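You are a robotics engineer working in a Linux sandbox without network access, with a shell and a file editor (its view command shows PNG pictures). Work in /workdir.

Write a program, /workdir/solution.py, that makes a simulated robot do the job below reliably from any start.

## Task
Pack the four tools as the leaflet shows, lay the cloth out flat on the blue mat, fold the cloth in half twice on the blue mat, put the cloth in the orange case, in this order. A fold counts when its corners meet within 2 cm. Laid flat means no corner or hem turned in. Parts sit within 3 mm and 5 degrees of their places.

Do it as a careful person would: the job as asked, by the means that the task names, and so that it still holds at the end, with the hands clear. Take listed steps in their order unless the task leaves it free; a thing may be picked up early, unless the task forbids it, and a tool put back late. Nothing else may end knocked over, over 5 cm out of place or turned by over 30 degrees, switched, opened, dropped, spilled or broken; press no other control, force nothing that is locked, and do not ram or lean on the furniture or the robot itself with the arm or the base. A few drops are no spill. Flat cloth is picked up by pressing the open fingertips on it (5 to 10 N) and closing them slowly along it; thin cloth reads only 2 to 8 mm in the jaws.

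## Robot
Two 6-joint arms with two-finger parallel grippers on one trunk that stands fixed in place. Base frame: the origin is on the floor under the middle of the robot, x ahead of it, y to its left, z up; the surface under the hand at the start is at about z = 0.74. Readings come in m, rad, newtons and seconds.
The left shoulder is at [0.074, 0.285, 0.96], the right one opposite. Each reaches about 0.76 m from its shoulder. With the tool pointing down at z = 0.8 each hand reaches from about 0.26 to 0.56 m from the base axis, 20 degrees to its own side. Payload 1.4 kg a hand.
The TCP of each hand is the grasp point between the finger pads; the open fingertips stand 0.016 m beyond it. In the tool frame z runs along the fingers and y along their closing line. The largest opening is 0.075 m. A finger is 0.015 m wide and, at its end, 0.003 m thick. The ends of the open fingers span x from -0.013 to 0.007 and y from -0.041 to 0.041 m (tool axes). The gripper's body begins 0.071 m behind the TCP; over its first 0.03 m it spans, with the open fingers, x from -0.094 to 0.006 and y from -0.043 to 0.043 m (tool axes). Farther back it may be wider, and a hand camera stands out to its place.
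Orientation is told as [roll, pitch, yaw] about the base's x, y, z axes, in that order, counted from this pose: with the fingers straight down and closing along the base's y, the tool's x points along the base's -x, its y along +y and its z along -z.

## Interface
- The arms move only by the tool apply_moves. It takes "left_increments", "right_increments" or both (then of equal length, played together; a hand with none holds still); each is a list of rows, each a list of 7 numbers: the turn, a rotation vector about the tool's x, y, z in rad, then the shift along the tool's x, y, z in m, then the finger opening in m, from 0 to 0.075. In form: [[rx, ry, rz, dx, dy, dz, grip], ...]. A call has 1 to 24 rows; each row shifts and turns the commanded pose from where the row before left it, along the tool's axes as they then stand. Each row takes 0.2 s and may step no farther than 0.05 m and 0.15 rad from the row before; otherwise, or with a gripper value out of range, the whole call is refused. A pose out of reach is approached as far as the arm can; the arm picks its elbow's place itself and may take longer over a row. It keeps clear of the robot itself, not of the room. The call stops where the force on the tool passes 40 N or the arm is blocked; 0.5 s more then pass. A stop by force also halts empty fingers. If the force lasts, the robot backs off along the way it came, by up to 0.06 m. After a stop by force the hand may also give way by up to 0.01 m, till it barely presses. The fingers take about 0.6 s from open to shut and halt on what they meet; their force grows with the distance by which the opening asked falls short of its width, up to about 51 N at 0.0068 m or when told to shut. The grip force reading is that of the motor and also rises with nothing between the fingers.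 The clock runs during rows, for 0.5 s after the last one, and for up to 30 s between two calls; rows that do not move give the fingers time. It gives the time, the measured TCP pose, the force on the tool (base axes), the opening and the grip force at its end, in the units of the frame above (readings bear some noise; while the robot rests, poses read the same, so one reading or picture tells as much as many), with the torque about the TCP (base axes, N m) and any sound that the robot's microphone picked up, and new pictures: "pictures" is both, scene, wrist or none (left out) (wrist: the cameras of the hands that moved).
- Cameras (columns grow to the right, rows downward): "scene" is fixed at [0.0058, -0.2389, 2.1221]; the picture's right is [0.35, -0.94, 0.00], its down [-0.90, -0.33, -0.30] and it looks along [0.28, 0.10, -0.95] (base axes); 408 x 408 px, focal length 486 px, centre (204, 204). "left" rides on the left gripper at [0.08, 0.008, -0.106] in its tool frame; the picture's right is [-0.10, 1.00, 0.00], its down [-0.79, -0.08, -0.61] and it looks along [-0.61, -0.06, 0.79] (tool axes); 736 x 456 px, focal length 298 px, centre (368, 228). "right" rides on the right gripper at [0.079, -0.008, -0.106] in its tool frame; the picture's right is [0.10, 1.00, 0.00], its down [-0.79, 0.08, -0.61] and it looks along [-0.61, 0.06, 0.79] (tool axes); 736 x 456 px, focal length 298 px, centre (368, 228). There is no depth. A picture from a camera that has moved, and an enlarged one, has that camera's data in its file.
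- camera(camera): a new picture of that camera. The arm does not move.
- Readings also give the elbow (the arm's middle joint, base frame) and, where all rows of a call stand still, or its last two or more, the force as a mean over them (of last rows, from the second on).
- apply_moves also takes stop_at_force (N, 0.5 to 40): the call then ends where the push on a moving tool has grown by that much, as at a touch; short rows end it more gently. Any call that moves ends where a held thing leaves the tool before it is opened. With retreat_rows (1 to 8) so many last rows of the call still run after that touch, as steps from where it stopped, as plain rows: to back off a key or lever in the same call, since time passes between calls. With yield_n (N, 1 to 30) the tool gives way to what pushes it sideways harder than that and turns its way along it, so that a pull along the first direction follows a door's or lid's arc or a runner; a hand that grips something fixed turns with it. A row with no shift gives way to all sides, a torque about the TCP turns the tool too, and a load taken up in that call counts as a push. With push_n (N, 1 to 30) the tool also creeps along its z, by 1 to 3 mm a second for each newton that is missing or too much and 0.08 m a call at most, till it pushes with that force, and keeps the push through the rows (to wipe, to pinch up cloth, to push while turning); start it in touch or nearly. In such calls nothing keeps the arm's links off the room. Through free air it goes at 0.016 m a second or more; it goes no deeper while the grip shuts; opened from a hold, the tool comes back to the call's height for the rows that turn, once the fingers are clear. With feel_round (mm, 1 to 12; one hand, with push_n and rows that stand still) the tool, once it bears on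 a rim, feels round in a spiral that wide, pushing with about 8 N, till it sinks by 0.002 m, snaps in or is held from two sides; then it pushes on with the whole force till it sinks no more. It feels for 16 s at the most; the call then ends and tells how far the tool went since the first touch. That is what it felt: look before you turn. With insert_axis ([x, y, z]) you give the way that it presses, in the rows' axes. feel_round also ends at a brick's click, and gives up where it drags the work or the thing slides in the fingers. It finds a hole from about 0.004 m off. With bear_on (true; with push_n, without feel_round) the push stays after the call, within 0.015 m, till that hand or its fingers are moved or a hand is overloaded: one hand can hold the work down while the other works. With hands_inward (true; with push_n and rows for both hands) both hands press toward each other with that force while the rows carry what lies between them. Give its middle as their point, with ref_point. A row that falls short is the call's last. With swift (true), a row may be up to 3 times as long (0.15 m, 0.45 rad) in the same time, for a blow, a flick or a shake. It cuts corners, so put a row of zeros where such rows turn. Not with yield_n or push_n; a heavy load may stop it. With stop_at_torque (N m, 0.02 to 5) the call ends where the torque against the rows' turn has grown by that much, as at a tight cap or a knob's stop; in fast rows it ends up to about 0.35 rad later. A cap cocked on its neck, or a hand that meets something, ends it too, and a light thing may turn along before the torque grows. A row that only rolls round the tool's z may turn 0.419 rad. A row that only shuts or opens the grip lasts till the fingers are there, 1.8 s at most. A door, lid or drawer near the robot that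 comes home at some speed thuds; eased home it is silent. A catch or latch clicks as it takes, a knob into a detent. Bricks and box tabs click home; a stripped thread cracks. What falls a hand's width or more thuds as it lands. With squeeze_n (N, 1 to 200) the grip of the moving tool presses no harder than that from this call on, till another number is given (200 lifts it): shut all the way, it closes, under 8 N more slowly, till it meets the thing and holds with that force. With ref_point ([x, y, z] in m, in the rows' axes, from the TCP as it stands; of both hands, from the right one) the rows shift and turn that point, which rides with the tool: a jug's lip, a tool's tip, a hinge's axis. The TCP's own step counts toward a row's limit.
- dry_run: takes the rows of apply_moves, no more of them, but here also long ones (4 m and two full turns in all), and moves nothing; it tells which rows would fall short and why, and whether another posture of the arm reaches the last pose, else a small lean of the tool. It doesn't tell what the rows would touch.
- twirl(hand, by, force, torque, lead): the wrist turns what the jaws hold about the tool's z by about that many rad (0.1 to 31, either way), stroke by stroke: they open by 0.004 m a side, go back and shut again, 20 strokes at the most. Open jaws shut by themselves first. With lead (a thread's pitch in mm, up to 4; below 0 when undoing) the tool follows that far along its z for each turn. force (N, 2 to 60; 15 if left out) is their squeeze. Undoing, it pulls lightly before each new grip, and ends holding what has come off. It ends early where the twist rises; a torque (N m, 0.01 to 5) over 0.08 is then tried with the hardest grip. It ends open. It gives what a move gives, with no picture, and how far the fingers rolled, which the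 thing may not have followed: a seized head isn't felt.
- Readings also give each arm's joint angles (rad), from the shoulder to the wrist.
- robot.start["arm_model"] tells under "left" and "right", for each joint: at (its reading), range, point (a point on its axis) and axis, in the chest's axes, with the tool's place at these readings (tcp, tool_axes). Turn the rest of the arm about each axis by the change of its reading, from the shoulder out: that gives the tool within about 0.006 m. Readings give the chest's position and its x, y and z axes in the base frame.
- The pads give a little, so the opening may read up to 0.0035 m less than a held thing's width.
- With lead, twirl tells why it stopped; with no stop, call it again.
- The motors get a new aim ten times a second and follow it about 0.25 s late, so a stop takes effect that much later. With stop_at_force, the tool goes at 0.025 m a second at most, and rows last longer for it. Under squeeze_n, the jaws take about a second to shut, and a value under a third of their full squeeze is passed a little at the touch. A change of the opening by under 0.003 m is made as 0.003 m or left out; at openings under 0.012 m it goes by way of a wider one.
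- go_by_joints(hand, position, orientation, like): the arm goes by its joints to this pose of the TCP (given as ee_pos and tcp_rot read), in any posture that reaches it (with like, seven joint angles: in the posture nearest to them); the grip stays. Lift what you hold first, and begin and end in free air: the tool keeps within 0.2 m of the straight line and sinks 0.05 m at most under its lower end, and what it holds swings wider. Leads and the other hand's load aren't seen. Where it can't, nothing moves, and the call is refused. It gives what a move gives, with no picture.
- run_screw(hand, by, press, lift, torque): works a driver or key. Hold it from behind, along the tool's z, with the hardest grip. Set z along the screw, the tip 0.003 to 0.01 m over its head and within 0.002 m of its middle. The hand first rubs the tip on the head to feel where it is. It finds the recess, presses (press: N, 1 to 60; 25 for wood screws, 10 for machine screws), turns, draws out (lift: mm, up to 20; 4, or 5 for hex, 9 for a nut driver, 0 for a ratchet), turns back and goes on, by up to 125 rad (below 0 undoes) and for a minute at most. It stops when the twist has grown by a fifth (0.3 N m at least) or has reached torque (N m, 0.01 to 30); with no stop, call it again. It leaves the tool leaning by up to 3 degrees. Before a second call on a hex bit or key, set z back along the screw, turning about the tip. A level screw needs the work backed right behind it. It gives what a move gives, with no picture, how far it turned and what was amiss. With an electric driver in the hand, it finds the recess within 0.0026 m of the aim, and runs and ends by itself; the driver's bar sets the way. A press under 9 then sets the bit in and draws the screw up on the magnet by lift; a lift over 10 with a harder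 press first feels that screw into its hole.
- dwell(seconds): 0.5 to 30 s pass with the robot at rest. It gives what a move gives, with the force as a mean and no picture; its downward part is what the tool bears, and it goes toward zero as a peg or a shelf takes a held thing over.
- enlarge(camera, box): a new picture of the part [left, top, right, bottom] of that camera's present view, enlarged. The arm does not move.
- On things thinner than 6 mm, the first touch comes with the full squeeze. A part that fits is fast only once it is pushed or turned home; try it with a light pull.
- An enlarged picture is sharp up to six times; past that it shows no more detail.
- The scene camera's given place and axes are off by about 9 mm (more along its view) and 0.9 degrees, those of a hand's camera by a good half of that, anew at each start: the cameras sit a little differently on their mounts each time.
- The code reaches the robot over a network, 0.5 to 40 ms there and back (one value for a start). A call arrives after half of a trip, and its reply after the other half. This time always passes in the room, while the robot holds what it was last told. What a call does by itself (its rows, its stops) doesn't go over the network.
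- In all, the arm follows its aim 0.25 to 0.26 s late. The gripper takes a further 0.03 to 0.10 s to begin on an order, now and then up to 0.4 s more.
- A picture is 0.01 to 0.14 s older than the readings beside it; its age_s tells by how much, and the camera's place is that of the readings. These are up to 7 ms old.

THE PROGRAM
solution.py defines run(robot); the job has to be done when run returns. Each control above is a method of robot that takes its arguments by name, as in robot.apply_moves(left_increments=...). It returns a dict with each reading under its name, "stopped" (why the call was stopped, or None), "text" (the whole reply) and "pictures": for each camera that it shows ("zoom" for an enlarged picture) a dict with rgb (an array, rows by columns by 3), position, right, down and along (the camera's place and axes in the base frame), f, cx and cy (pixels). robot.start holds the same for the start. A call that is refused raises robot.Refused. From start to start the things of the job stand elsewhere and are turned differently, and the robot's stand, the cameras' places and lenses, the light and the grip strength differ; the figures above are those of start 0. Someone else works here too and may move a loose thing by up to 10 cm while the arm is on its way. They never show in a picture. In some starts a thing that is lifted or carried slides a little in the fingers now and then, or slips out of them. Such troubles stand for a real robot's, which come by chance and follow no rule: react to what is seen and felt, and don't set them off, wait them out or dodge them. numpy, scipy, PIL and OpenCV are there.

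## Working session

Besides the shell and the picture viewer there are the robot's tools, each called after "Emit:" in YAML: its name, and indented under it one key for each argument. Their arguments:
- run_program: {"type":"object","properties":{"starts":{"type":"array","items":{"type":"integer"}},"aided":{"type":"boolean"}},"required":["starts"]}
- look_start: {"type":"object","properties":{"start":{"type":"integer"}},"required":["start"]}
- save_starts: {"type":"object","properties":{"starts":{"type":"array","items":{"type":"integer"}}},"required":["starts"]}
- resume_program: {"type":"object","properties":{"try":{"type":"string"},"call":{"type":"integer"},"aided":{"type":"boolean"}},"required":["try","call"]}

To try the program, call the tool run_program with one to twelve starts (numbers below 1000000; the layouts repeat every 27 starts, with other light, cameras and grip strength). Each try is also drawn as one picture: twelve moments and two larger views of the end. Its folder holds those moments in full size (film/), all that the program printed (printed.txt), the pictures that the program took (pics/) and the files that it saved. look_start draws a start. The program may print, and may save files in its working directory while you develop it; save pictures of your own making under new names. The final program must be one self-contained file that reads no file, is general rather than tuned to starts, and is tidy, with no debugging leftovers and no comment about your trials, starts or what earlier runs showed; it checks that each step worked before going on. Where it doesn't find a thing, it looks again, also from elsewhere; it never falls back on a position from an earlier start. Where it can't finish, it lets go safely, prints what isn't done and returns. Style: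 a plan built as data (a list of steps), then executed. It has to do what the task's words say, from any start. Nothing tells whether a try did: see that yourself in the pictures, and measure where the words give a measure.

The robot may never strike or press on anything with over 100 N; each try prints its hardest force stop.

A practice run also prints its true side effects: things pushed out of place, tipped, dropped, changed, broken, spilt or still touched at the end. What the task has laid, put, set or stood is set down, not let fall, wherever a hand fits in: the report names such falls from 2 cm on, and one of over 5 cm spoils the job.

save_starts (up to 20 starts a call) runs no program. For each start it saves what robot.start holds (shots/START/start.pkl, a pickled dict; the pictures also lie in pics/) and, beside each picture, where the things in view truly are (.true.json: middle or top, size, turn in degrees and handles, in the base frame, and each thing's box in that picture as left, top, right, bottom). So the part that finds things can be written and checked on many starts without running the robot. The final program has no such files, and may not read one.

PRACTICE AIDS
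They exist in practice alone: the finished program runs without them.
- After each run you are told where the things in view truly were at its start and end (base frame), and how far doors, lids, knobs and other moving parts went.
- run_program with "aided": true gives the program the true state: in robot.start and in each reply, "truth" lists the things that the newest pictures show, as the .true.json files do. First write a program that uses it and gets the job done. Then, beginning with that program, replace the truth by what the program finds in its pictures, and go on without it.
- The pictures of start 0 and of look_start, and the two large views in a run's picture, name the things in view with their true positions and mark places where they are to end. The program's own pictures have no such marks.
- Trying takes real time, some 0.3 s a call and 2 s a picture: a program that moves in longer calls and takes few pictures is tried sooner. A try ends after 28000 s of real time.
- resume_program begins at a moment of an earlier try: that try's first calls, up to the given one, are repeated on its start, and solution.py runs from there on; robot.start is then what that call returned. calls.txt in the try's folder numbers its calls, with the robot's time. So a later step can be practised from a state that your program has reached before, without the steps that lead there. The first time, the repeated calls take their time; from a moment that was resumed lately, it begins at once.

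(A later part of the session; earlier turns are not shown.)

```bash
cd /workdir/dev; cat src/30_arm.py src/40_rig.py
```

```text
# ------------------------------------------------------------- calibration

OFFSET, SAG, BASE_SHIFT, BASE_TURN, MOUNT_SHIFT, MOUNT_TURN = (
    slice(0, 6), slice(6, 12), slice(12, 15), slice(15, 18), slice(18, 21), slice(21, 24))
MODEL_MEAN = np.r_[np.zeros(6), np.radians([0, 0.05, 0.1, 0.22, 0.3, 0]), 0, 0, 0, 0, -0.017, 0, np.zeros(6)]
MODEL_SPREAD = np.r_[np.radians([1, 1, 1, 2.5, 2.5, 3]), np.radians([0.01, 0.05, 0.15, 0.2, 0.4, 0.05]),
                     0.025, 0.025, 0.008, 0.006, 0.006, 0.04, [0.006] * 3, [0.008] * 3]
VIEW_SPREAD = np.diag(np.r_[[0.0006] * 3, [0.002] * 3] ** 2)
STIFFNESS = np.array([80, 80, 80, 12, 12, 12.0])
PLAY_BY_TRAVEL = np.radians([-0.12, 0, 0, 0, -0.04, -0.05])
PLAY_BY_WEIGHT = np.radians([0, 0, 0, 0.12, 0.09, 0.1])


class Arm:
    """One arm: its readings, its command, and a model of where its hand and camera truly are."""

    def __init__(self, hand, start):
        self.hand = hand
        self.model = MODEL_MEAN.copy()
        self.spread = np.diag(MODEL_SPREAD ** 2)
        self.sightings = []
        self.tip_sights = None
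        self.travel = np.zeros(6)
        self.q = None
        self.read(start)
        self.command, self.adrift = self.reading, False
        self.grip = min(self.opening, OPEN)
        camera = View(start["pictures"][hand])
        self.gain = camera.gain
        p, R = self.reading
        self.mount = R.T @ (camera.p - p), R.T @ camera.R

    def read(self, reply):
        hand = self.hand
        self.reading = (np.array(reply[hand + "_ee_pos"], float),
                        Rotation.from_euler("xyz", reply[hand + "_tcp_rot"]).as_matrix() @ DOWN)
        self.angles = [float(angle) for angle in reply[hand + "_joint angles"]]
        q = inverse(hand, *self.reading)
        if joint_room(q) < -0.05:
            q = np.delete(self.angles, 2)
        if self.q is not None:
            self.travel = np.clip(self.travel + (q - self.q) / 0.003, -1, 1)
        self.q = q
        self.opening = reply[hand + "_opening"]
        self.force = np.array(reply.get(hand + "_mean force", reply[hand + "_contact_force"]), float)

    def slack(self, q, travel):
        torque = gravity_torque(self.hand, q)
        return (self.model[OFFSET] + self.model[SAG] * torque + PLAY_BY_TRAVEL * travel
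                + PLAY_BY_WEIGHT * np.tanh(torque / 0.05))

    def true_pose(self, q, travel=0):
        p, R, points, axes = forward(self.hand, q + self.slack(q, travel))
        turn, base = exp_rot(self.model[BASE_TURN]), shoulder(self.hand)
        shift = base + self.model[BASE_SHIFT] - turn @ base
        return p @ turn.T + shift, turn @ R, points @ turn.T + shift, axes @ turn.T

    @property
    def pose(self):
        return self.true_pose(self.q, self.travel)[:2]

    def joints_for(self, p, R):
        """The joint readings at which the hand truly has a pose."""
        turn, base = exp_rot(self.model[BASE_TURN]), shoulder(self.hand)
        q = inverse(self.hand, base + (p - base - self.model[BASE_SHIFT]) @ turn, turn.T @ R)
        return q - self.slack(q - self.model[OFFSET], 0)

    def strained(self, q, force):
        """The posture to command so that the soft arm, held up in the posture q, pushes with its fingertips."""
        p, R, points, axes = forward(self.hand, q)
        return q + np.cross(axes, (p + TIP * R[..., 2])[..., None, :] - points) @ force / STIFFNESS

    def pressing(self, p, R, newtons, sideways=(0.0, 0.0)):
        return self.true_pose(self.strained(self.joints_for(p, R), at(sideways, -newtons)))[:2]

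    @property
    def holding(self):
        return self.grip == 0 and self.opening > 0.0006

    @property
    def tip(self):
        p, R = self.pose
        return p + TIP * R[:, 2]

    @property
    def balls(self):
        return link_balls(*self.true_pose(self.q))

    def solids(self, with_camera):
        p, R = self.pose
        return [s @ R.T + p for s in finger_solids(self.opening) + HAND_BODY + HAND_CAMERA * with_camera]

    def lens(self):
        """The camera's place and axes in the tool frame."""
        return self.mount[0] + self.model[MOUNT_SHIFT], exp_rot(self.model[MOUNT_TURN]) @ self.mount[1]

    def camera(self, q, travel):
        """The camera's true pose and the slopes of that pose by the model's values."""
        p, R, points, axes = self.true_pose(q, travel)
        lens_p, lens_R = self.lens()
        eye = p + R @ lens_p
        slopes = np.zeros((6, len(self.model)))
        slopes[:, OFFSET] = np.hstack([np.cross(axes, eye - points), axes]).T
        slopes[:, SAG] = slopes[:, OFFSET] * gravity_torque(self.hand, q)
        slopes[:3, BASE_SHIFT] = np.eye(3)
        slopes[:, BASE_TURN] = np.hstack([np.cross(np.eye(3), eye - points[0]), np.eye(3)]).T
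        slopes[:3, MOUNT_SHIFT] = slopes[3:, MOUNT_TURN] = R
        return eye, R @ lens_R, slopes

    def learn(self, view, evidence):
        """Take in a view that was registered on the mat."""
        information, gradient = evidence
        soften = np.linalg.inv(np.eye(6) + information @ VIEW_SPREAD)
        self.sightings.append((self.q, self.travel, view.p, view.R, soften @ information, soften @ gradient))
        self.refit()

    def refit(self):
        for _ in range(3):
            normal = np.diag(MODEL_SPREAD ** -2.0)
            pull = normal @ (self.model - MODEL_MEAN)
            for q, travel, seen_p, seen_R, information, gradient in self.sightings:
                p, R, slopes = self.camera(q, travel)
                gap = np.r_[p - seen_p, log_rot(R @ seen_R.T)]
                normal += slopes.T @ information @ slopes
                pull += slopes.T @ (information @ gap + gradient)
            self.spread = np.linalg.inv(normal)
            self.model = self.model - self.spread @ pull


# ------------------------------------------------------------------ motion

class Rig:
    """Moves and looks in true coordinates."""

    def __init__(self, robot):
        self.robot = robot
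        self.arms = {hand: Arm(hand, robot.start) for hand in SIDE}
        self.mat = None
        self.blocks, self.jammed = {}, False
        DBG.start(self)  #dbg

    def take_in(self, reply):
        for arm in self.arms.values():
            arm.read(reply)

    def play(self, tracks, **options):
        """One call of rows that lead through tracks; tell whether all of them ran."""
        ways = {hand: [(*self.arms[hand].command, self.arms[hand].grip)] + track for hand, track in tracks.items()}
        rows = {hand + "_increments": [np.r_[log_rot(R0.T @ R), R0.T @ (p - p0), np.clip(grip, 0, OPEN)].round(7).tolist()
                                       for (p0, R0, _), (p, R, grip) in zip(way, way[1:])] for hand, way in ways.items()}
        reply = self.robot.apply_moves(pictures="none", **rows, **options)
        self.take_in(reply)
        shortfalls = {key.split()[0]: str(note) for key, note in reply.items() if "out of reach" in key}
        notes = " ".join([reply["stopped"] or "", *shortfalls.values()])
        last = min(map(int, re.findall(r"row (\d+)", notes)), default=24)
        for hand, way in ways.items():
            arm = self.arms[hand]
            (p0, R0, _), (p, R, arm.grip) = way[:max(last, 1) + 1][-2:]
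            short = re.search(r"short by ([\d.]+) m", shortfalls.get(hand, ""))
            share = min(float(short[1]) / (norm(p - p0) + 1e-9), 1) if short else 0
            arm.command = arm.reading if reply["stopped"] else (p + share * (p0 - p), R @ exp_rot(share * log_rot(R.T @ R0)))
            arm.adrift |= bool(notes.strip())
        self.jammed = "other arm" in notes
        return not notes.strip()

    def follow(self, tracks, rest=0, **options):
        """Follow lists of (reading position, reading axes, opening), one list a hand; tell whether all of it ran."""
        tracks = {hand: track + track[-1:] * rest for hand, track in tracks.items()}
        return all(self.play({hand: track[first:first + 24] for hand, track in tracks.items()}, **options)
                   for first in range(0, len(next(iter(tracks.values()))), 24))

    def recover(self):
        """After a call that was cut short, in free air: part jammed arms, and tell the robot where its aim is taken to be."""
        if self.jammed:
            self.follow({hand: [(arm.command[0] + [0.0, 0.02 * SIDE[hand], 0.008], arm.command[1], arm.grip)]
                         for hand, arm in self.arms.items()})
        for hand, arm in self.arms.items():
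            if arm.adrift:
                p, R = arm.command
                try:
                    self.take_in(self.robot.go_by_joints(hand=hand, position=p.tolist(), like=arm.angles,
                                                         orientation=Rotation.from_matrix(R @ DOWN).as_euler("xyz").tolist()))
                    arm.adrift = False
                except self.robot.Refused as refusal:
                    DBG.log("!! refused", refusal)  #dbg
                    continue

    def trace(self, stops, step=0.035, rows=1, **options):
        """Take hands straight from stop to stop; each maps a hand to its true (position, axes, opening or None)."""
        tracks = {hand: [] for hand in stops[0]}
        last = {hand: (*self.arms[hand].command, self.arms[hand].grip) for hand in tracks}
        for stop in stops:
            ways, count = {}, rows
            for hand, (p, R, grip) in stop.items():
                before, q = last[hand], self.arms[hand].joints_for(np.asarray(p, float), R)
                if joint_room(q) < -0.02:
                    raise Trouble("a pose is out of the %s arm's reach" % hand)
                last[hand] = (*forward(hand, q)[:2], before[2] if grip is None else grip)
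                shift, turn = last[hand][0] - before[0], log_rot(before[1].T @ last[hand][1])
                ways[hand] = before, shift, turn, last[hand][2] - before[2]
                count = max(count, int(np.ceil(max(norm(shift) / step, norm(turn) / 0.14))))
            for hand, ((p, R, grip), shift, turn, widening) in ways.items():
                tracks[hand] += [(p + u * shift, R @ exp_rot(u * turn), grip + u * widening)
                                 for u in np.linspace(0, 1, count + 1)[1:]]
        return self.follow(tracks, **options)

    def go(self, hand, p, R, grip=None, **options):
        return self.trace([{hand: (p, R, grip)}], **options)

    def set_grip(self, hand, grip, rows=1, **options):
        arm = self.arms[hand]
        return self.follow({hand: [(*arm.command, width) for width in np.linspace(arm.grip, grip, rows + 1)[1:]]},
                           **options)

    def settle(self, poses, within=0.0008, tries=4):
        """Correct the commands till the hands truly rest at their poses."""
        for _ in range(tries):
            tracks = {}
            for hand, (p, R) in poses.items():
                arm = self.arms[hand]
                shift, turn = p - arm.pose[0], log_rot(R @ arm.pose[1].T)
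                DBG.log("settle", hand, np.round(shift * 1000, 1), np.round(np.degrees(turn), 1))  #dbg
                if norm(shift) > within or norm(turn) > 20 * within:
                    share = min(0.9, 0.03 / (norm(shift) + 1e-9), 0.1 / (norm(turn) + 1e-9))
                    tracks[hand] = [(arm.command[0] + share * shift, exp_rot(share * turn) @ arm.command[1], arm.grip)]
            if not tracks:
                break
            self.follow(tracks)

    def look(self, hand, window=None, learn=True):
        """A picture from a hand's camera, placed by the arm's model and, where it shows, by the mat."""
        arm = self.arms[hand]
        if window is None:
            picture = self.robot.camera(camera=hand)["pictures"][hand]
        else:
            picture = self.robot.enlarge(camera=hand, box=[int(round(b)) for b in window])["pictures"]["zoom"]
        view = View(picture, arm.gain)
        view.p, view.R, slopes = arm.camera(arm.q, arm.travel)
        other = self.arms[OTHER[hand]]
        links = [centre + box(*[(-radius, radius)] * 3) * 0.8 for centre, radius in zip(other.balls, BALL_RADII)]
        solids = arm.solids(False) + other.solids(True) + links[len(HAND_BALLS):] + [PLATFORM]
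        view.blocked = grown(view.shadow(solids), view.f / 45)
        if learn and window is None and self.mat is not None:
            before = view.p, view.R  #dbg
            evidence = register(view, self.mat, slopes @ arm.spread @ slopes.T + 2 * VIEW_SPREAD)
            DBG.log("register", hand, evidence is not None, np.round((view.p - before[0]) * 1000, 1), np.round(np.degrees(log_rot(view.R @ before[1].T)), 2))  #dbg
            if evidence:
                arm.learn(view, evidence)
        DBG.view(hand, view, picture)  #dbg
        return view

    def room(self, pose, balls, opening, blocks):
        """The least gap between an arm, in each of many postures, and some blocks."""
        p, R, count, gap = pose[0], pose[1], len(HAND_BALLS), np.ones(len(balls))
        for block in blocks:
            gaps = block.distance(balls[:, :-3]) - BALL_RADII[:-3]
            of_hand = gaps[:, :count].min(1)
            near = of_hand < 0.025 + opening / 2
            of_hand[near] = block.distance(carried(hand_points(round(opening * 1000)), p[near], R[near])).min(1)
            gap = np.min([gap, of_hand, gaps[:, count:].min(1)], 0)
        return gap

    def gaps(self, postures, opening, skip=(), commands=None):
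        """For many postures of one arm or both: each arm's room, and the gap between the arms.

        The robot keeps clear of itself where it reckons its commanded postures to be, so those gaps count too.
        """
        found, balls, count = [], {}, len(HAND_BALLS)
        blocks = BODY + [block for name, block in self.blocks.items() if name not in skip]
        for hand, arm in self.arms.items():
            pose = arm.true_pose(np.reshape(postures.get(hand, arm.q), (-1, 6)))
            reckoned = forward(hand, np.reshape((commands or postures).get(hand, arm.q), (-1, 6)))
            true, told = balls[hand] = np.array([link_balls(*pose), link_balls(*reckoned)])
            if hand in postures:
                own = np.concatenate([told[:, -6:], reckoned[2][:, :1], reckoned[2][:, :1] - 0.08 * UP], 1)
                found.append(np.min([ball_gap(told[:, :count], own, BALL_RADII[:count, None] + 0.045),
                                     carried(HAND_CORNERS, *pose[:2])[..., 2].min(1) - MAT_Z + 0.008,
                                     self.room(pose, true, opening, blocks), self.room(reckoned, told, opening, BODY)], 0))
        if not set(skip) & set(SIDE):
            found.append(ball_gap(*balls.values(), BALL_RADII[:, None] + BALL_RADII).min(0))
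        return np.stack(found, -1).reshape(next(iter(postures.values())).shape[:-1] + (-1,))

    def lack(self, postures, opening, skip=(), gap=0.018, slack=0.07, commands=None):
        """How much postures lack room or reach: zero if they have plenty, one if they have none to spare."""
        reach = np.stack([joint_room(q) for q in (commands or postures).values()], -1)
        gaps = self.gaps(postures, opening, skip, commands)
        return norm(np.maximum(1 - np.concatenate([gaps / gap, reach / slack], -1), 0))

    def posed(self, wishes, last=None, opening=0.0, **options):
        """Poses for {hand: (fingertips, attitude)} that have room, with attitudes near these and the last ones.

        Gives the poses by hand, and how much they lack room.
        """
        tips, wanted = (np.array(values, float) for values in zip(*wishes.values()))
        last = np.array([attitude((last[hand] if last else self.arms[hand].pose)[1]) for hand in wishes])
        last[:, 0] = wanted[:, 0] + wrap(last[:, 0] - wanted[:, 0])

        def poses(angles):
            axes = aim(*parts(angles))
            return {hand: (tips[k] - TIP * axes[..., k, :, 2], axes[..., k, :, :]) for k, hand in enumerate(wishes)}

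        def lack(angles):
            return self.lack({hand: self.arms[hand].joints_for(*pose) for hand, pose in poses(angles).items()},
                             opening, **options)

        def cost(angles):
            return ((angles - wanted) ** 2 + 0.5 * (angles - last) ** 2).sum((1, 2)) + 6 * lack(angles) ** 2

        best = minimise(cost, np.linspace(wanted, last, 4), 0.3)
        return poses(best), lack(best)

    def carry(self, stops, grip=None, skip=(), **options):
        """Take hands through stops of {hand: (fingertips, attitude)}, leaning and turning them where room needs it."""
        goals, poses = [], None
        for stop in stops:
            poses, lack = self.posed(stop, poses, max(grip or 0, *(self.arms[hand].grip for hand in stop)), skip=skip)
            if lack > 0.7: DBG.log("tight", round(lack, 2), {h: (np.round(g[0], 3).tolist(), np.round(np.degrees(attitude(g[1]))).tolist(), round(joint_room(self.arms[h].joints_for(*g)), 2)) for h, g in poses.items()}, np.round(self.gaps({h: self.arms[h].joints_for(*g) for h, g in poses.items()}, 0), 3))  #dbg
            if lack > 1.5:
                raise Trouble("the arms have no room for a move")
            goals.append({hand: (*pose, grip) for hand, pose in poses.items()})
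        for _ in range(3):
            if self.trace(goals, **options):
                return
            self.recover()
            away = [sum(norm(p - self.arms[hand].pose[0]) for hand, (p, _, _) in goal.items()) for goal in goals]
            goals = goals[min(int(np.argmin(away)) + 1, len(goals) - 1):]
        raise Trouble("the arms were stopped on their way")

    def shift(self, hands, *steps, **options):
        """Move fingertips to offsets from where they are, keeping the hands' attitudes where there is room."""
        now = {hand: (self.arms[hand].tip, attitude(self.arms[hand].pose[1])) for hand in hands}
        self.carry([{hand: (tip + step, angles) for hand, (tip, angles) in now.items()} for step in steps], **options)

    def viewpoint(self, hand, points, distances, upright=1.0, away_from=(), lowest=0.84, count=4000):
        """A tool pose from which the hand's camera sees points well, from other directions than the given eyes."""
        arm = self.arms[hand]
        points = np.asarray(points, float)
        middle = points.mean(0)
        lens_p, lens_R = arm.lens()
        draw = np.random.default_rng(len(away_from)).uniform
        heading = bearing(middle - shoulder(hand)) + draw(-1.0, 1.0, count)
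        angles = np.c_[heading, -draw(-0.5, 1.2, count), draw(-1.3, 1.3, count) * draw(0, 1, count)]
        axes = Rotation.from_euler("ZYZ", angles).as_matrix() @ DOWN
        camera = View({"rgb": np.zeros((456, 736, 3)), "f": 297.6, "cx": 368, "cy": 228, "position": lens_p,
                       **dict(zip(("right", "down", "along"), lens_R.T))}, 1.0)
        camera.blocked = grown(camera.shadow(finger_solids(arm.grip) + HAND_BODY), 12)
        spot = lens_p + unit(camera.sight(draw((200, 30), (536, 260), (count, 2))) @ lens_R.T) * draw(
            *distances, (count, 1))
        tcp = middle - np.einsum("nij,nj->ni", axes, spot)
        eyes = tcp + axes @ lens_p
        pixels = camera.pixels(np.einsum("nji,nmj->nmi", axes, points - tcp[:, None]))
        seen = camera.free(pixels) & ((pixels > 12) & (pixels < camera.size - 12)).all(-1)
        rays = unit(points - eyes[:, None])
        ledge = (PLATFORM[-1, 2] - eyes[:, None, 2]) / np.minimum(rays[..., 2], -1e-3)
        seen &= (eyes[:, None, 0] + ledge * rays[..., 0] > PLATFORM[-1, 0] + 0.01) | (points[:, 2] > PLATFORM[-1, 2])
        for centre, radius in zip(self.arms[OTHER[hand]].balls, BALL_RADII):
            depth = np.einsum("nmi,ni->nm", rays, centre - eyes)
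            seen &= (norm(centre - eyes)[:, None] ** 2 - depth ** 2 > radius ** 2) | (depth < 0)
        score = (4 * seen.mean(1) + 2 * upright * -rays[..., 2].mean(1) - 0.5 * norm(eyes - middle) / distances[1]
                 - 0.3 * norm(tcp - arm.pose[0]) - 0.1 * np.abs(angles[:, 2]))
        for eye in away_from:
            score += 2 * np.minimum(norm(unit(eyes - middle) - unit(eye - middle)), 0.5)
        postures = arm.joints_for(tcp, axes)
        order = [i for i in np.argsort(-score) if tcp[i, 2] > lowest and joint_room(postures[i]) > 0.05]
        for first in range(0, len(order), 100):
            some = np.array(order[first:first + 100])
            for i in some[self.gaps({hand: postures[some]}, arm.grip).min(1) > 0.03]:
                DBG.log("viewpoint", hand, np.round(tcp[i], 2), np.round(angles[i], 2), seen[i].mean())  #dbg
                return tcp[i], axes[i]
        raise Trouble("no place to look from")

    def route(self, goals, opening):
        """Postures, by step and hand, that lead through free air to the goals' poses; None if no way is found."""
        arms = [self.arms[hand] for hand in goals]
        start = np.array([inverse(arm.hand, *arm.command) for arm in arms])
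        end = np.array([arm.joints_for(np.asarray(p, float), R) for arm, (p, R, _) in zip(arms, goals.values())])

        def way(detours, count):
            bends = np.maximum(1 - 3 * np.abs(np.linspace(0, 1, count)[:, None] - [1 / 3, 2 / 3]), 0)
            return np.linspace(start, end, count) + np.einsum("ck,...khj->...chj", bends, detours)

        def spare(postures):
            """How far each step is from having too little room, which may be less near a tight start or end."""
            by_hand = dict(zip(goals, np.moveaxis(postures, -2, 0)))
            heights = [self.arms[hand].true_pose(q)[0][..., 2:] - MAT_Z - 0.035 for hand, q in by_hand.items()]
            gaps = np.concatenate([self.gaps(by_hand, opening), joint_room(postures) / 2, *heights], -1)
            run = 0.04 * np.cumsum(np.abs(np.diff(postures, axis=-3, prepend=postures[..., :1, :, :])).max((-1, -2)), -1)
            need = np.minimum(gaps[..., :1, :] + run[..., None], gaps[..., -1:, :] + (run[..., -1:] - run)[..., None])
            return (gaps - np.minimum(need, 0.025) + 0.004).min(-1), gaps.min(-1)

        def cost(detours):
            postures = way(detours, 22)
            length = norm(np.diff(postures, axis=1) * [1.5, 1.5, 1.5, 1, 1, 0.7]).max(-1).sum(-1)
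            return length + 60 * np.maximum(-spare(postures)[0], 0).sum(-1)

        best = np.zeros((2,) + start.shape)
        if spare(way(best, 40))[0].min() < 0:
            lifts = np.array([[inverse(arm.hand, forward(arm.hand, q)[0] + 0.03 * UP, forward(arm.hand, q)[1]) - q
                               for arm, q in zip(arms, postures)] for postures in (start, end)]).clip(-0.2, 0.2)
            waits = np.array([start - end, end - start]) / 3
            seeds = [high * lifts + waits * np.reshape(wait, (2, 1, 1)) for high in (0, 1.5, 3, 5)
                     for wait in itertools.product((0, 1), repeat=2)]
            for spread in (0.15, 0.5):
                best = minimise(cost, seeds + [best], spread, rounds=4, count=40)
                if spare(way(best, 40))[0].min() > -0.006:
                    break
        postures = way(best, 121)
        margin, gaps = spare(postures)
        DBG.log("travel", list(goals), round(np.abs(best).max(), 2), round(margin.min(), 3), round(gaps.min(), 3))  #dbg
        return postures if margin.min() > -0.012 and gaps.min() > min(0.003, gaps[[0, -1]].min() - 0.006) else None

    def travel(self, goals, rest=0, parking=False):
        """Take hands through free air to their true (position, axes, opening or None), keeping clear of things."""
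        grips = {hand: self.arms[hand].grip if grip is None else grip for hand, (_, _, grip) in goals.items()}
        for attempt in range(3):
            self.recover()
            postures = self.route(goals, max(*grips.values(), *(self.arms[hand].grip for hand in goals)))
            if postures is None:
                idle = [hand for hand in SIDE if not self.arms[hand].holding and (len(goals) == 2 or hand not in goals)]
                if attempt >= len(idle) or parking:
                    break
                self.park(idle[attempt])
                continue
            poses = [forward(hand, postures[:, k])[:2] for k, hand in enumerate(goals)]
            picked = [0]
            for i in range(1, len(postures)):
                if i + 1 == len(postures) or any(
                        norm(p[i + 1] - p[picked[-1]]) > 0.046 or norm(log_rot(R[picked[-1]].T @ R[i + 1])) > 0.145
                        for p, R in poses):
                    picked.append(i)
            if self.follow({hand: [(p[i], R[i], grips[hand]) for i in picked[1:]] for hand, (p, R) in zip(goals, poses)},
                           rest=rest):
                return
        raise Trouble("no clear way for the %s arm" % " and ".join(goals))

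    def park(self, hand):
        self.travel({hand: (np.array([0.3, 0.42 * SIDE[hand], 1.0]), aim(0.3 * SIDE[hand], 0.3), None)}, parking=True)

    def survey(self, hand, points, distances, **options):
        self.travel({hand: (*self.viewpoint(hand, points, distances, **options), None)}, rest=1)
        return self.look(hand)
```

```bash
cd /workdir/dev; cat src/60_sheet.py; sed -n 1,230p src/70_cloth.py
```

```text
# ------------------------------------------------------- the cloth's outline

CLOTH = 0.308
AHEAD = np.array([1.0, 0.0])


class Corner:
    """A convex point of the cloth's outline; its flaw is below one if it looks like a free corner."""

    def __init__(self, sheet, index):
        self.index, self.point = index, sheet.rim[index]
        self.stretches = [sheet.stretch(index, way) for way in (1, -1)]
        self.lengths = [norm(stretch[-1] - stretch[0]) for stretch in self.stretches]
        self.inward = unit(sum(unit(sheet.walk(index, way, 0.03)[-1] - self.point) for way in (1, -1)))
        fits = [self.fitted([sheet.walk(index, way, reach)[3:] for way in (1, -1)]) for reach in (0.045, 0.08)]
        self.flaw, self.angle, self.apex = min(fits, key=lambda fit: fit[0])

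    def fitted(self, arms):
        ways = np.array([unit(arm[len(arm) // 2:].mean(0) - arm[:len(arm) // 2].mean(0)) for arm in arms])
        angle = np.arccos(np.clip(ways[0] @ ways[1], -1, 1))
        gaps = [normal @ (arm.mean(0) - self.point) for normal, arm in zip(left_of(ways), arms)]
        apex = self.point + np.linalg.lstsq(left_of(ways), gaps, rcond=0.1)[0]
        bluntness = (self.point - apex) @ self.inward
        flaws = (angle - np.pi / 2) / 0.4, max(bluntness - 0.003, 0) / 0.008, max(0.06 - min(self.lengths), 0) / 0.03
        return np.linalg.norm(flaws), angle, apex


class Sheet:
    """The patch of the table that the cloth covers in all of some views; its rim runs anticlockwise."""

    CELL, RIM_STEP = 0.0015, 0.002
    ORIGIN, CELLS = np.array([0.15, -0.62]), (920, 420)

    def __init__(self, views, level=MAT_Z + 0.002):
        rows, columns = np.indices(self.CELLS)
        grid = at(self.ORIGIN + self.CELL * np.dstack([columns, rows]), level)
        cloth, self.bare = np.zeros(self.CELLS, bool), np.zeros(self.CELLS, bool)
        for view in views:
            pixels = view.pixels(grid)
            inside = ((pixels > 1) & (pixels < view.size - 2)).all(-1)
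            pixels = pixels[inside]
            free, yellow = view.free(pixels), is_cloth(view.rgb)
            cloth[inside] |= free & (view.sample(yellow, pixels) > 0.5)
            self.bare[inside] |= free & (view.sample(~yellow & ~is_yellowish(view.rgb), pixels) > 0.5)
        found = patches(grown(grown(cloth & ~self.bare, -1), 1), 0.002 / self.CELL ** 2)
        if not found:
            raise Trouble("the cloth is not in view")
        self.views, self.mask = views, ndimage.binary_fill_holes(found[0])
        self.area = self.mask.sum() * self.CELL ** 2
        inside, outside = (cv2.distanceTransform(m.astype(np.uint8), cv2.DIST_L2, 5) for m in (self.mask, ~self.mask))
        self.depths = (inside - outside) * self.CELL
        self.hidden = self.spots(grown(self.mask, 3) & grown(~cloth & ~self.bare & ~self.mask, -1))
        rim = ndimage.gaussian_filter1d(outline(self.mask)[0][::-1] * self.CELL + self.ORIGIN, 1.2, 0, mode="wrap")
        run = np.r_[0, np.cumsum(norm(np.diff(rim, axis=0)))]
        self.rim = np.array([np.interp(np.arange(0, run[-1], self.RIM_STEP), run, x) for x in rim.T]).T
        self.middle = self.spots(self.mask).mean(0)
        DBG.dump("sheet", dict(rim=self.rim, views=[getattr(v, "n", 0) for v in views], hidden=self.hidden))  #dbg

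    def spots(self, mask):
        return self.ORIGIN + self.CELL * np.argwhere(mask)[:, ::-1]

    def depth(self, points):
        """How far points lie inside the rim."""
        cells = (np.asarray(points) - self.ORIGIN) / self.CELL
        return ndimage.map_coordinates(self.depths, [cells[..., 1], cells[..., 0]], order=1, mode="nearest")

    def walk(self, index, way, length):
        return self.rim[(index + way * np.arange(int(length / self.RIM_STEP))) % len(self.rim)]

    def stretch(self, index, way):
        """The rim from a point on, for as long as it runs straight."""
        points = self.walk(index, way, 1.25 * CLOTH)
        offsets = points - points[0]
        chords = unit(offsets)
        strays = np.abs(np.tril(left_of(chords) @ offsets.T)).max(1)
        bent = np.flatnonzero(strays > 0.008 + 0.03 * norm(offsets))
        if not len(bent):
            return points
        last = np.abs(offsets[:bent[0]] @ left_of(chords[bent[0]])).argmax()
        return points[:max(last, bent[0] - 20, 2) + 1]

    def corners(self):
        back, ahead = (unit(np.roll(self.rim, k, 0) - self.rim) for k in (9, -9))
        turn = np.arctan2((left_of(-back) * ahead).sum(1), (-back * ahead).sum(1))
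        peaks = (turn == ndimage.maximum_filter1d(turn, 21, mode="wrap")) & (turn > 0.6)
        return [Corner(self, index) for index in np.flatnonzero(peaks)]

    def footing(self, tips, sideways, reach):
        """The least shift that puts fingertips, lying along sideways, wholly on the cloth."""
        ends = np.vstack([tips + 0.007 * sideways, tips - 0.007 * sideways])
        shifts = box(*[np.arange(-reach, reach + 1e-6, 0.002)] * 2, (0,))[:, :2]
        depth = self.depth(ends + shifts[:, None]).min(1)
        return shifts[(norm(shifts) + 6 * np.maximum(0.006 - depth, 0)).argmin()]

    def frame(self, ahead=AHEAD):
        """The corners of the least rectangle around the rim, anticlockwise from the near right one, facing ahead."""
        points = cv2.boxPoints(cv2.minAreaRect((self.rim * 1000).astype(np.float32))) / 1000.0
        offsets = points - points.mean(0)
        return points[np.argsort(wrap(bearing(offsets) - bearing(ahead)))]

    def quad(self, ahead=AHEAD):
        """The rim's outermost points toward the frame's corners."""
        frame = self.frame(ahead)
        outward = unit(frame - np.roll(frame, 1, 0)) + unit(frame - np.roll(frame, -1, 0))
        return self.rim[(self.rim @ outward.T).argmax(0)]

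    def square(self, ahead=AHEAD):
        """Where the lines meet that run along the middle parts of the four sides; curled corners do not shift them."""
        frame, lines = self.frame(ahead), []
        for start, end in zip(frame, np.roll(frame, -1, 0)):
            way = unit(end - start)
            run, depth = (self.rim - start) @ way, (self.rim - start) @ left_of(way)
            near = (np.abs(run / norm(end - start) - 0.5) < 0.36) & (depth < 0.04)
            run, depth, weights = run[near], depth[near], None
            for _ in range(3):
                slope, offset = np.polyfit(run, depth, 1, w=weights)
                weights = 1 / (1 + np.maximum(depth - slope * run - offset, 0) / 0.002)
            normal = left_of(way + slope * left_of(way))
            lines.append(np.r_[normal, normal @ (start + offset * left_of(way))])
        return np.array([np.linalg.solve(pair[:, :2], pair[:, 2]) for pair in np.stack([np.roll(lines, 1, 0), lines], 1)])

    def side_middle(self, ahead, side):
        """The rim's point halfway along the right, far, left or near side (0 to 3), and the way inward from it."""
        start, end = np.roll(self.square(ahead), -side, 0)[:2]
        middle, inward = (start + end) / 2, left_of(unit(end - start))
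        return middle - self.depth([middle + 0.01 * inward])[0] * inward + 0.01 * inward, inward

    def sides(self, ahead=AHEAD):
        """The lengths of the quad's right, far, left and near side, and how far the rim caves in and bulges at each."""
        quad = self.quad(ahead)
        depths = self.depth(np.linspace(quad, np.roll(quad, -1, 0), 21, axis=1)[:, 2:-2])
        DBG.log("sides", *[np.round(x * 1000).astype(int) for x in (norm(np.roll(quad, -1, 0) - quad), -depths.min(1), depths.max(1))], round(self.area / CLOTH ** 2, 3), np.round(self.middle, 3))  #dbg
        return norm(np.roll(quad, -1, 0) - quad), -depths.min(1), depths.max(1)

    def differs(self, view, near, radius=0.06):
        """Whether a new view shows the cloth elsewhere around a spot."""
        points = near + box(*[np.linspace(-radius, radius, 25)] * 2, (0,))[:, :2]
        depth, pixels = self.depth(points), view.pixels(at(points, MAT_Z))
        inside = view.free(pixels) & (depth > 0.006)
        return (inside & (view.sample(is_cloth(view.rgb), pixels) < 0.5)).sum() > max(5, 0.2 * inside.sum())


# ------------------------------------------------------- handling the cloth

HEM = 0.008
PINCH_TRIES = ((0.040, 8.5), (0.048, 10.0), (0.058, 10.0))


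class Pinch:
    """A place to take the cloth, closing along a line give or take play.

    From a side, the outer finger stands just inside spot and does all the closing; else spot is their middle.
    The fingers may stand up to leeway from there so as to be wholly on the cloth. Lean lowers the outer finger.
    """

    def __init__(self, hand, spot, closing, wide_side=(0, 0), from_side=False, play=0.5, leeway=0.012, tilt=0.0,
                 lean=0.0):
        self.hand, self.spot, self.closing, self.wide_side = hand, spot, closing, np.asarray(wide_side)
        self.from_side, self.play, self.leeway, self.tilt, self.lean = from_side, play, leeway, tilt, lean

    def middle(self, width):
        return self.spot + self.from_side * self.closing * (width / 2 + HEM)

    def pose(self, middle, heading, tilt):
        R = aim(heading, tilt, self.lean * np.sign(left_of(along(heading)) @ self.closing))
        return at(np.broadcast_to(middle, R.shape[:-2] + (2,)), MAT_Z + TOE * np.abs(np.sin(tilt))) - TIP * R[..., 2], R

    def draw(self, R, width):
        """The hand's shift while it closes, which leaves the inner finger and the cloth under it at rest."""
        return self.from_side * np.sign(R[..., :2, 1] @ self.closing)[..., None] * R[..., 1] * width / 2

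    def awkwardness(self, heading, tilt):
        turn = wrap(heading - bearing(left_of(self.closing)), np.pi)
        return (0.4 * (turn / self.play) ** 2 + (tilt - self.tilt) ** 2
                + 0.5 * (norm(self.wide_side) - along(heading) @ self.wide_side))


def plan_pinches(rig, sheet, pinches, width=PINCH_TRIES[0][0], stroke=(0.0, 0.0), force=10.0):
    """Poses by hand for one pinch or for two at once, and how awkward they are; None if there are none."""
    middles = [pinch.middle(width) for pinch in pinches]

    def poses(angles):
        return {pinch.hand: pinch.pose(middles[k], *parts(angles[..., k, :])) for k, pinch in enumerate(pinches)}

    def lack(angles):
        postures, commands = {}, {}
        for pinch, (p, R) in zip(pinches, poses(angles).values()):
            arm = rig.arms[pinch.hand]
            q = arm.joints_for(np.array([p + 0.035 * UP, p, p + pinch.draw(R, width) + at(stroke, 0.0)]), R)
            postures[pinch.hand], commands[pinch.hand] = q, np.concatenate([q[:1], arm.strained(q[1:], -force * UP)])
        return rig.lack(postures, width, gap=0.014, slack=0.05, commands=commands).max(0)

    def cost(angles):
        return 6 * lack(angles) ** 2 + sum(pinch.awkwardness(*parts(angles[..., k, :])) for k, pinch in enumerate(pinches))

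    choices = [[(bearing(pinch.closing) + side * np.pi / 2, tilt) for side in (-1, 1) for tilt in (-0.45, -0.2, 0, 0.2, 0.45)]
               for pinch in pinches]
    best = minimise(cost, list(itertools.product(*choices)), [[pinch.play, 0.2] for pinch in pinches], count=60)
    for k, pinch in enumerate(pinches):
        tips = middles[k] + np.outer([-0.5, 0.5], left_of(along(best[k, 0]))) * (width + 0.003)
        middles[k] = middles[k] + sheet.footing(tips, along(best[k, 0]), pinch.leeway)
    if lack(best) > 0.6:
        best = minimise(cost, [best], 0.08, rounds=3, count=60)
    DBG.log("plan", np.round(np.degrees(best)).tolist(), round(lack(best), 2), round(cost(best), 2))  #dbg
    return (poses(best), cost(best)) if lack(best) < 0.8 and cost(best) < 7 else None


def press_down(rig, poses, newtons, exactly=False, gauge=None):
    """From just above, set the fingertips down at poses and press; exactly, by trial touches that show how far they miss.

    A gauge may tell how far a hand misses, given how far the readings say that it does.
    """
    def pressing(force):
        return {hand: (*rig.arms[hand].pressing(p - misses[hand], R, force), None) for hand, (p, R) in poses.items()}

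    def descent():
        return [{hand: (p - misses[hand] + height * UP, R, None) for hand, (p, R) in poses.items()}
                for height in (0.014, 0.004)] + [pressing(3.0)]

    misses, stops = dict.fromkeys(poses, np.zeros(3)), None
    for _ in range(exactly * (3 if gauge else 2)):
        rig.trace(descent(), step=0.02, rest=1)
        errors = {hand: at((gauge or np.array)((rig.arms[hand].pose[0] - p)[:2]), 0.0) for hand, (p, R) in poses.items()}
        DBG.log("touch", {h: np.round(e[:2] * 1000, 1).tolist() for h, e in errors.items()})  #dbg
        if max(map(norm, errors.values())) < 0.0023:
            stops = []
            break
        misses = {hand: misses[hand] + 0.9 * np.clip(errors[hand], -0.012, 0.012) for hand in poses}
    rig.trace((descent() if stops is None else stops) + [pressing(newtons)], step=0.02, rest=1)
    DBG.log("pressed", newtons, {h: np.round((rig.arms[h].pose[0] - poses[h][0]) * 1000).tolist() for h in poses})  #dbg


def close_on_cloth(rig, poses, draws, width, force):
    """Shut the pressing fingers; if the robot stops, press again before going on."""
    def pressing(shares, grip):
        return {hand: (*rig.arms[hand].pressing(p + shares[hand] * draws[hand], R, force, 100 * draws[hand]), grip)
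                for hand, (p, R) in poses.items()}

    poses = {hand: (at(rig.arms[hand].pose[0], p[2]), R) for hand, (p, R) in poses.items()}
    for _ in range(3):
        rows = 1 + int(max(rig.arms[hand].grip for hand in poses) / 0.0065) * any(draw.any() for draw in draws.values())
        if rig.trace([pressing(dict.fromkeys(poses, 1.0), 0.0)], rows=rows, rest=2):
            break
        rig.trace([pressing({hand: 1 - rig.arms[hand].grip / width for hand in poses}, None)], rows=2)
    DBG.log("shut", {h: (rig.arms[h].opening, np.round((rig.arms[h].pose[0] - poses[h][0] - draws[h]) * 1000).tolist()) for h in poses})  #dbg


def take_cloth(rig, sheet, pinches, tries=PINCH_TRIES, exactly=False):
    """Pinch the cloth and lift it a little."""
    for width, force in tries:
        plan = plan_pinches(rig, sheet, pinches, width, force=force)
        if plan is None:
            break
        poses = plan[0]
        rig.travel({hand: (p + 0.035 * UP, R, width) for hand, (p, R) in poses.items()})
        for hand, (p, R) in poses.items():
            if sheet.differs(rig.look(hand, learn=False), p[:2]):
                raise Trouble("the cloth has been moved")
        press_down(rig, poses, force, exactly)
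        if pinches[0].lean: rig.look("right", window=(248,125,488,274))  #dbg
        close_on_cloth(rig, poses, {pinch.hand: pinch.draw(poses[pinch.hand][1], width) for pinch in pinches}, width, force)
        if pinches[0].lean: rig.look("right", window=(248,125,488,274))  #dbg
        rig.shift(poses, 0.025 * UP, step=0.02, rest=1)
        DBG.log("PINCH", width, {h: (rig.arms[h].opening, np.round(np.degrees(attitude(R)[:2])).tolist(), np.round(p[:2], 3).tolist()) for h, (p, R) in poses.items()})  #dbg
        pinches = [pinch for pinch in pinches if not rig.arms[pinch.hand].holding]
        if not pinches:
            return
    raise Trouble("the cloth could not be pinched")


def carry_cloth(rig, stops, **options):
    """Take the cloth through stops of {hand: (fingertips, heading)}."""
    rig.carry([{hand: (tip, (heading, 0, 0)) for hand, (tip, heading) in stop.items()} for stop in stops], **options)
    if not all(rig.arms[hand].holding for hand in stops[0]):
        raise Trouble("the cloth slipped out of the fingers")


def lay_out(rig, depth, end, way, across, slack=None, floor=0.024):
    """Let the cloth hang to a depth between the hands, and draw it out along way till their middle is at end.

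    The left hand ends to the across side. Unless a slack is given, the cloth is pulled till it is taut.
    """
    def hands_line():
        return (rig.arms["left"].tip - rig.arms["right"].tip)[:2]

    def stop(point, span, share=1.0):
        half = at(along(bearing(line) + share * turn) * span / 2, 0.0)
        return {hand: (point + SIDE[hand] * half, headings[hand] + share * turn) for hand in SIDE}

    middle, line = (rig.arms["left"].tip + rig.arms["right"].tip) / 2, hands_line()
    turn = wrap(bearing(across) - bearing(line))
    headings = {hand: attitude(arm.pose[1])[0] for hand, arm in rig.arms.items()}
    span = norm(line) - (slack or 0.0)
    start = end - way * (depth + 0.06)
    start[0] = np.clip(start[0], 0.235 + abs(across[0]) * span / 2, rig.mat[0] + 0.21 - abs(across[0]) * span / 2)
    top = MAT_Z + depth + 0.045
    carry_cloth(rig, [stop(at(middle[:2] + (start - middle[:2]) * u ** 2, middle[2] + (top - middle[2]) * np.sin(u * np.pi / 2)),
                           span, min(1.0, 1.3 * u)) for u in np.linspace(0.15, 1, 6)], rest=2)
    for _ in range(4 * (slack is None)):
        span = norm(hands_line()) + 0.055
        carry_cloth(rig, [stop(at(start, top), span)], step=0.012, rest=1)
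        DBG.log("stretch", round(span, 3), round(norm(hands_line()), 3))  #dbg
        if span - norm(hands_line()) > 0.024 or span > 1.4 * CLOTH:
            span = norm(hands_line()) + 0.016
            break
    DBG.cloth("hung")  #dbg
    carry_cloth(rig, [stop(at(start + share * (end - start), MAT_Z + z), span) for share, z in (
        (0.0, depth + 0.02), (0.3, 0.72 * depth), (0.6, 0.36 * depth + floor / 3), (0.87, floor + 0.006), (1.0, floor))],
        step=0.028)
    DBG.cloth("laid")  #dbg
    return norm(hands_line())


def topple_ridge(rig, hands, outward, **options):
    """Open so that the inner finger stays and then brushes the pinched ridge over."""
    rig.shift(hands, at(0.02 * outward, 0.0), grip=0.04, rows=4, rest=1, **options)
    rig.shift(hands, at(0.025 * outward, 0.006), at(0.03 * outward, 0.06), step=0.018, **options)
    DBG.cloth("released")  #dbg


def press_hem_flat(rig, sheet, outward, width=0.046, force=6.0):
    """Set the pinched corners down, press them, and open while drawing them outward."""
    stroke = (width / 2 + 0.012) * outward
    starts = {hand: arm.tip[:2] - 0.012 * outward for hand, arm in rig.arms.items()}
    plan = plan_pinches(rig, sheet, [Pinch(hand, start + stroke, outward, -8 * rig.arms[hand].pose[1][:2, 0], play=0.6, leeway=0.0)
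                                     for hand, start in starts.items()], width)
    if plan is None:
        return topple_ridge(rig, SIDE, outward)
    rig.trace([{hand: (*rig.arms[hand].pressing(p - at(stroke, 0.0), R, force), 0.0) for hand, (p, R) in plan[0].items()}],
              step=0.012, rest=1)
    rig.trace([{hand: (*rig.arms[hand].pressing(p, R, force, 2.0 * outward), width) for hand, (p, R) in plan[0].items()}],
              rows=8, rest=2)
    rig.shift(SIDE, 0.06 * UP, step=0.025)
    DBG.cloth("released")  #dbg


def stroke_cloth(rig, sheet, touches, stroke, width=0.004, force=5.5):
    """Press fingertips on the cloth and draw them along by stroke. Tells whether they had room for it."""
    length, way = norm(stroke), unit(stroke)
    plan = plan_pinches(rig, sheet, touches, width, stroke)
    if plan is None:
        return False
    poses = plan[0]
    rig.travel({hand: (p + 0.035 * UP, R, width) for hand, (p, R) in poses.items()})
    press_down(rig, poses, force, exactly=True)
    starts, pulls = {hand: rig.arms[hand].tip[:2] for hand in poses}, dict.fromkeys(poses, 0.6 * force)
    for _ in range(3):
        rig.trace([{hand: (*rig.arms[hand].pressing(p + at(stroke, 0.0), R, force, pulls[hand] * way), None)
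                    for hand, (p, R) in poses.items()}], step=0.012, rest=1)
        shorts = {hand: length - (rig.arms[hand].tip[:2] - starts[hand]) @ way for hand in poses}
        DBG.log("stroke", round(length, 3), np.round(list(shorts.values()), 3))  #dbg
        if max(shorts.values()) < 0.004:
            break
        pulls = {hand: pulls[hand] + np.clip(150 * shorts[hand], 0, 2.5) for hand in poses}
    rig.shift(poses, 0.035 * UP, step=0.025)
    DBG.cloth("stroked")  #dbg
    return True


def unpinch(rig, width=0.044):
    """Set pinched ridges down and spread them again."""
    poses = {hand: arm.pressing(arm.pose[0] + (MAT_Z + 0.004 - arm.tip[2]) * UP, arm.pose[1], 5.0)
             for hand, arm in rig.arms.items() if arm.holding}
    if poses:
        rig.trace([{hand: (*pose, None) for hand, pose in poses.items()}], step=0.015)
        rig.trace([{hand: (*pose, width) for hand, pose in poses.items()}], rows=5, rest=1)
        rig.shift(poses, 0.05 * UP)


def put_cloth_down(rig):
    """Lower whatever the hands still hold of the cloth onto the mat and let go."""
    rig.recover()
```

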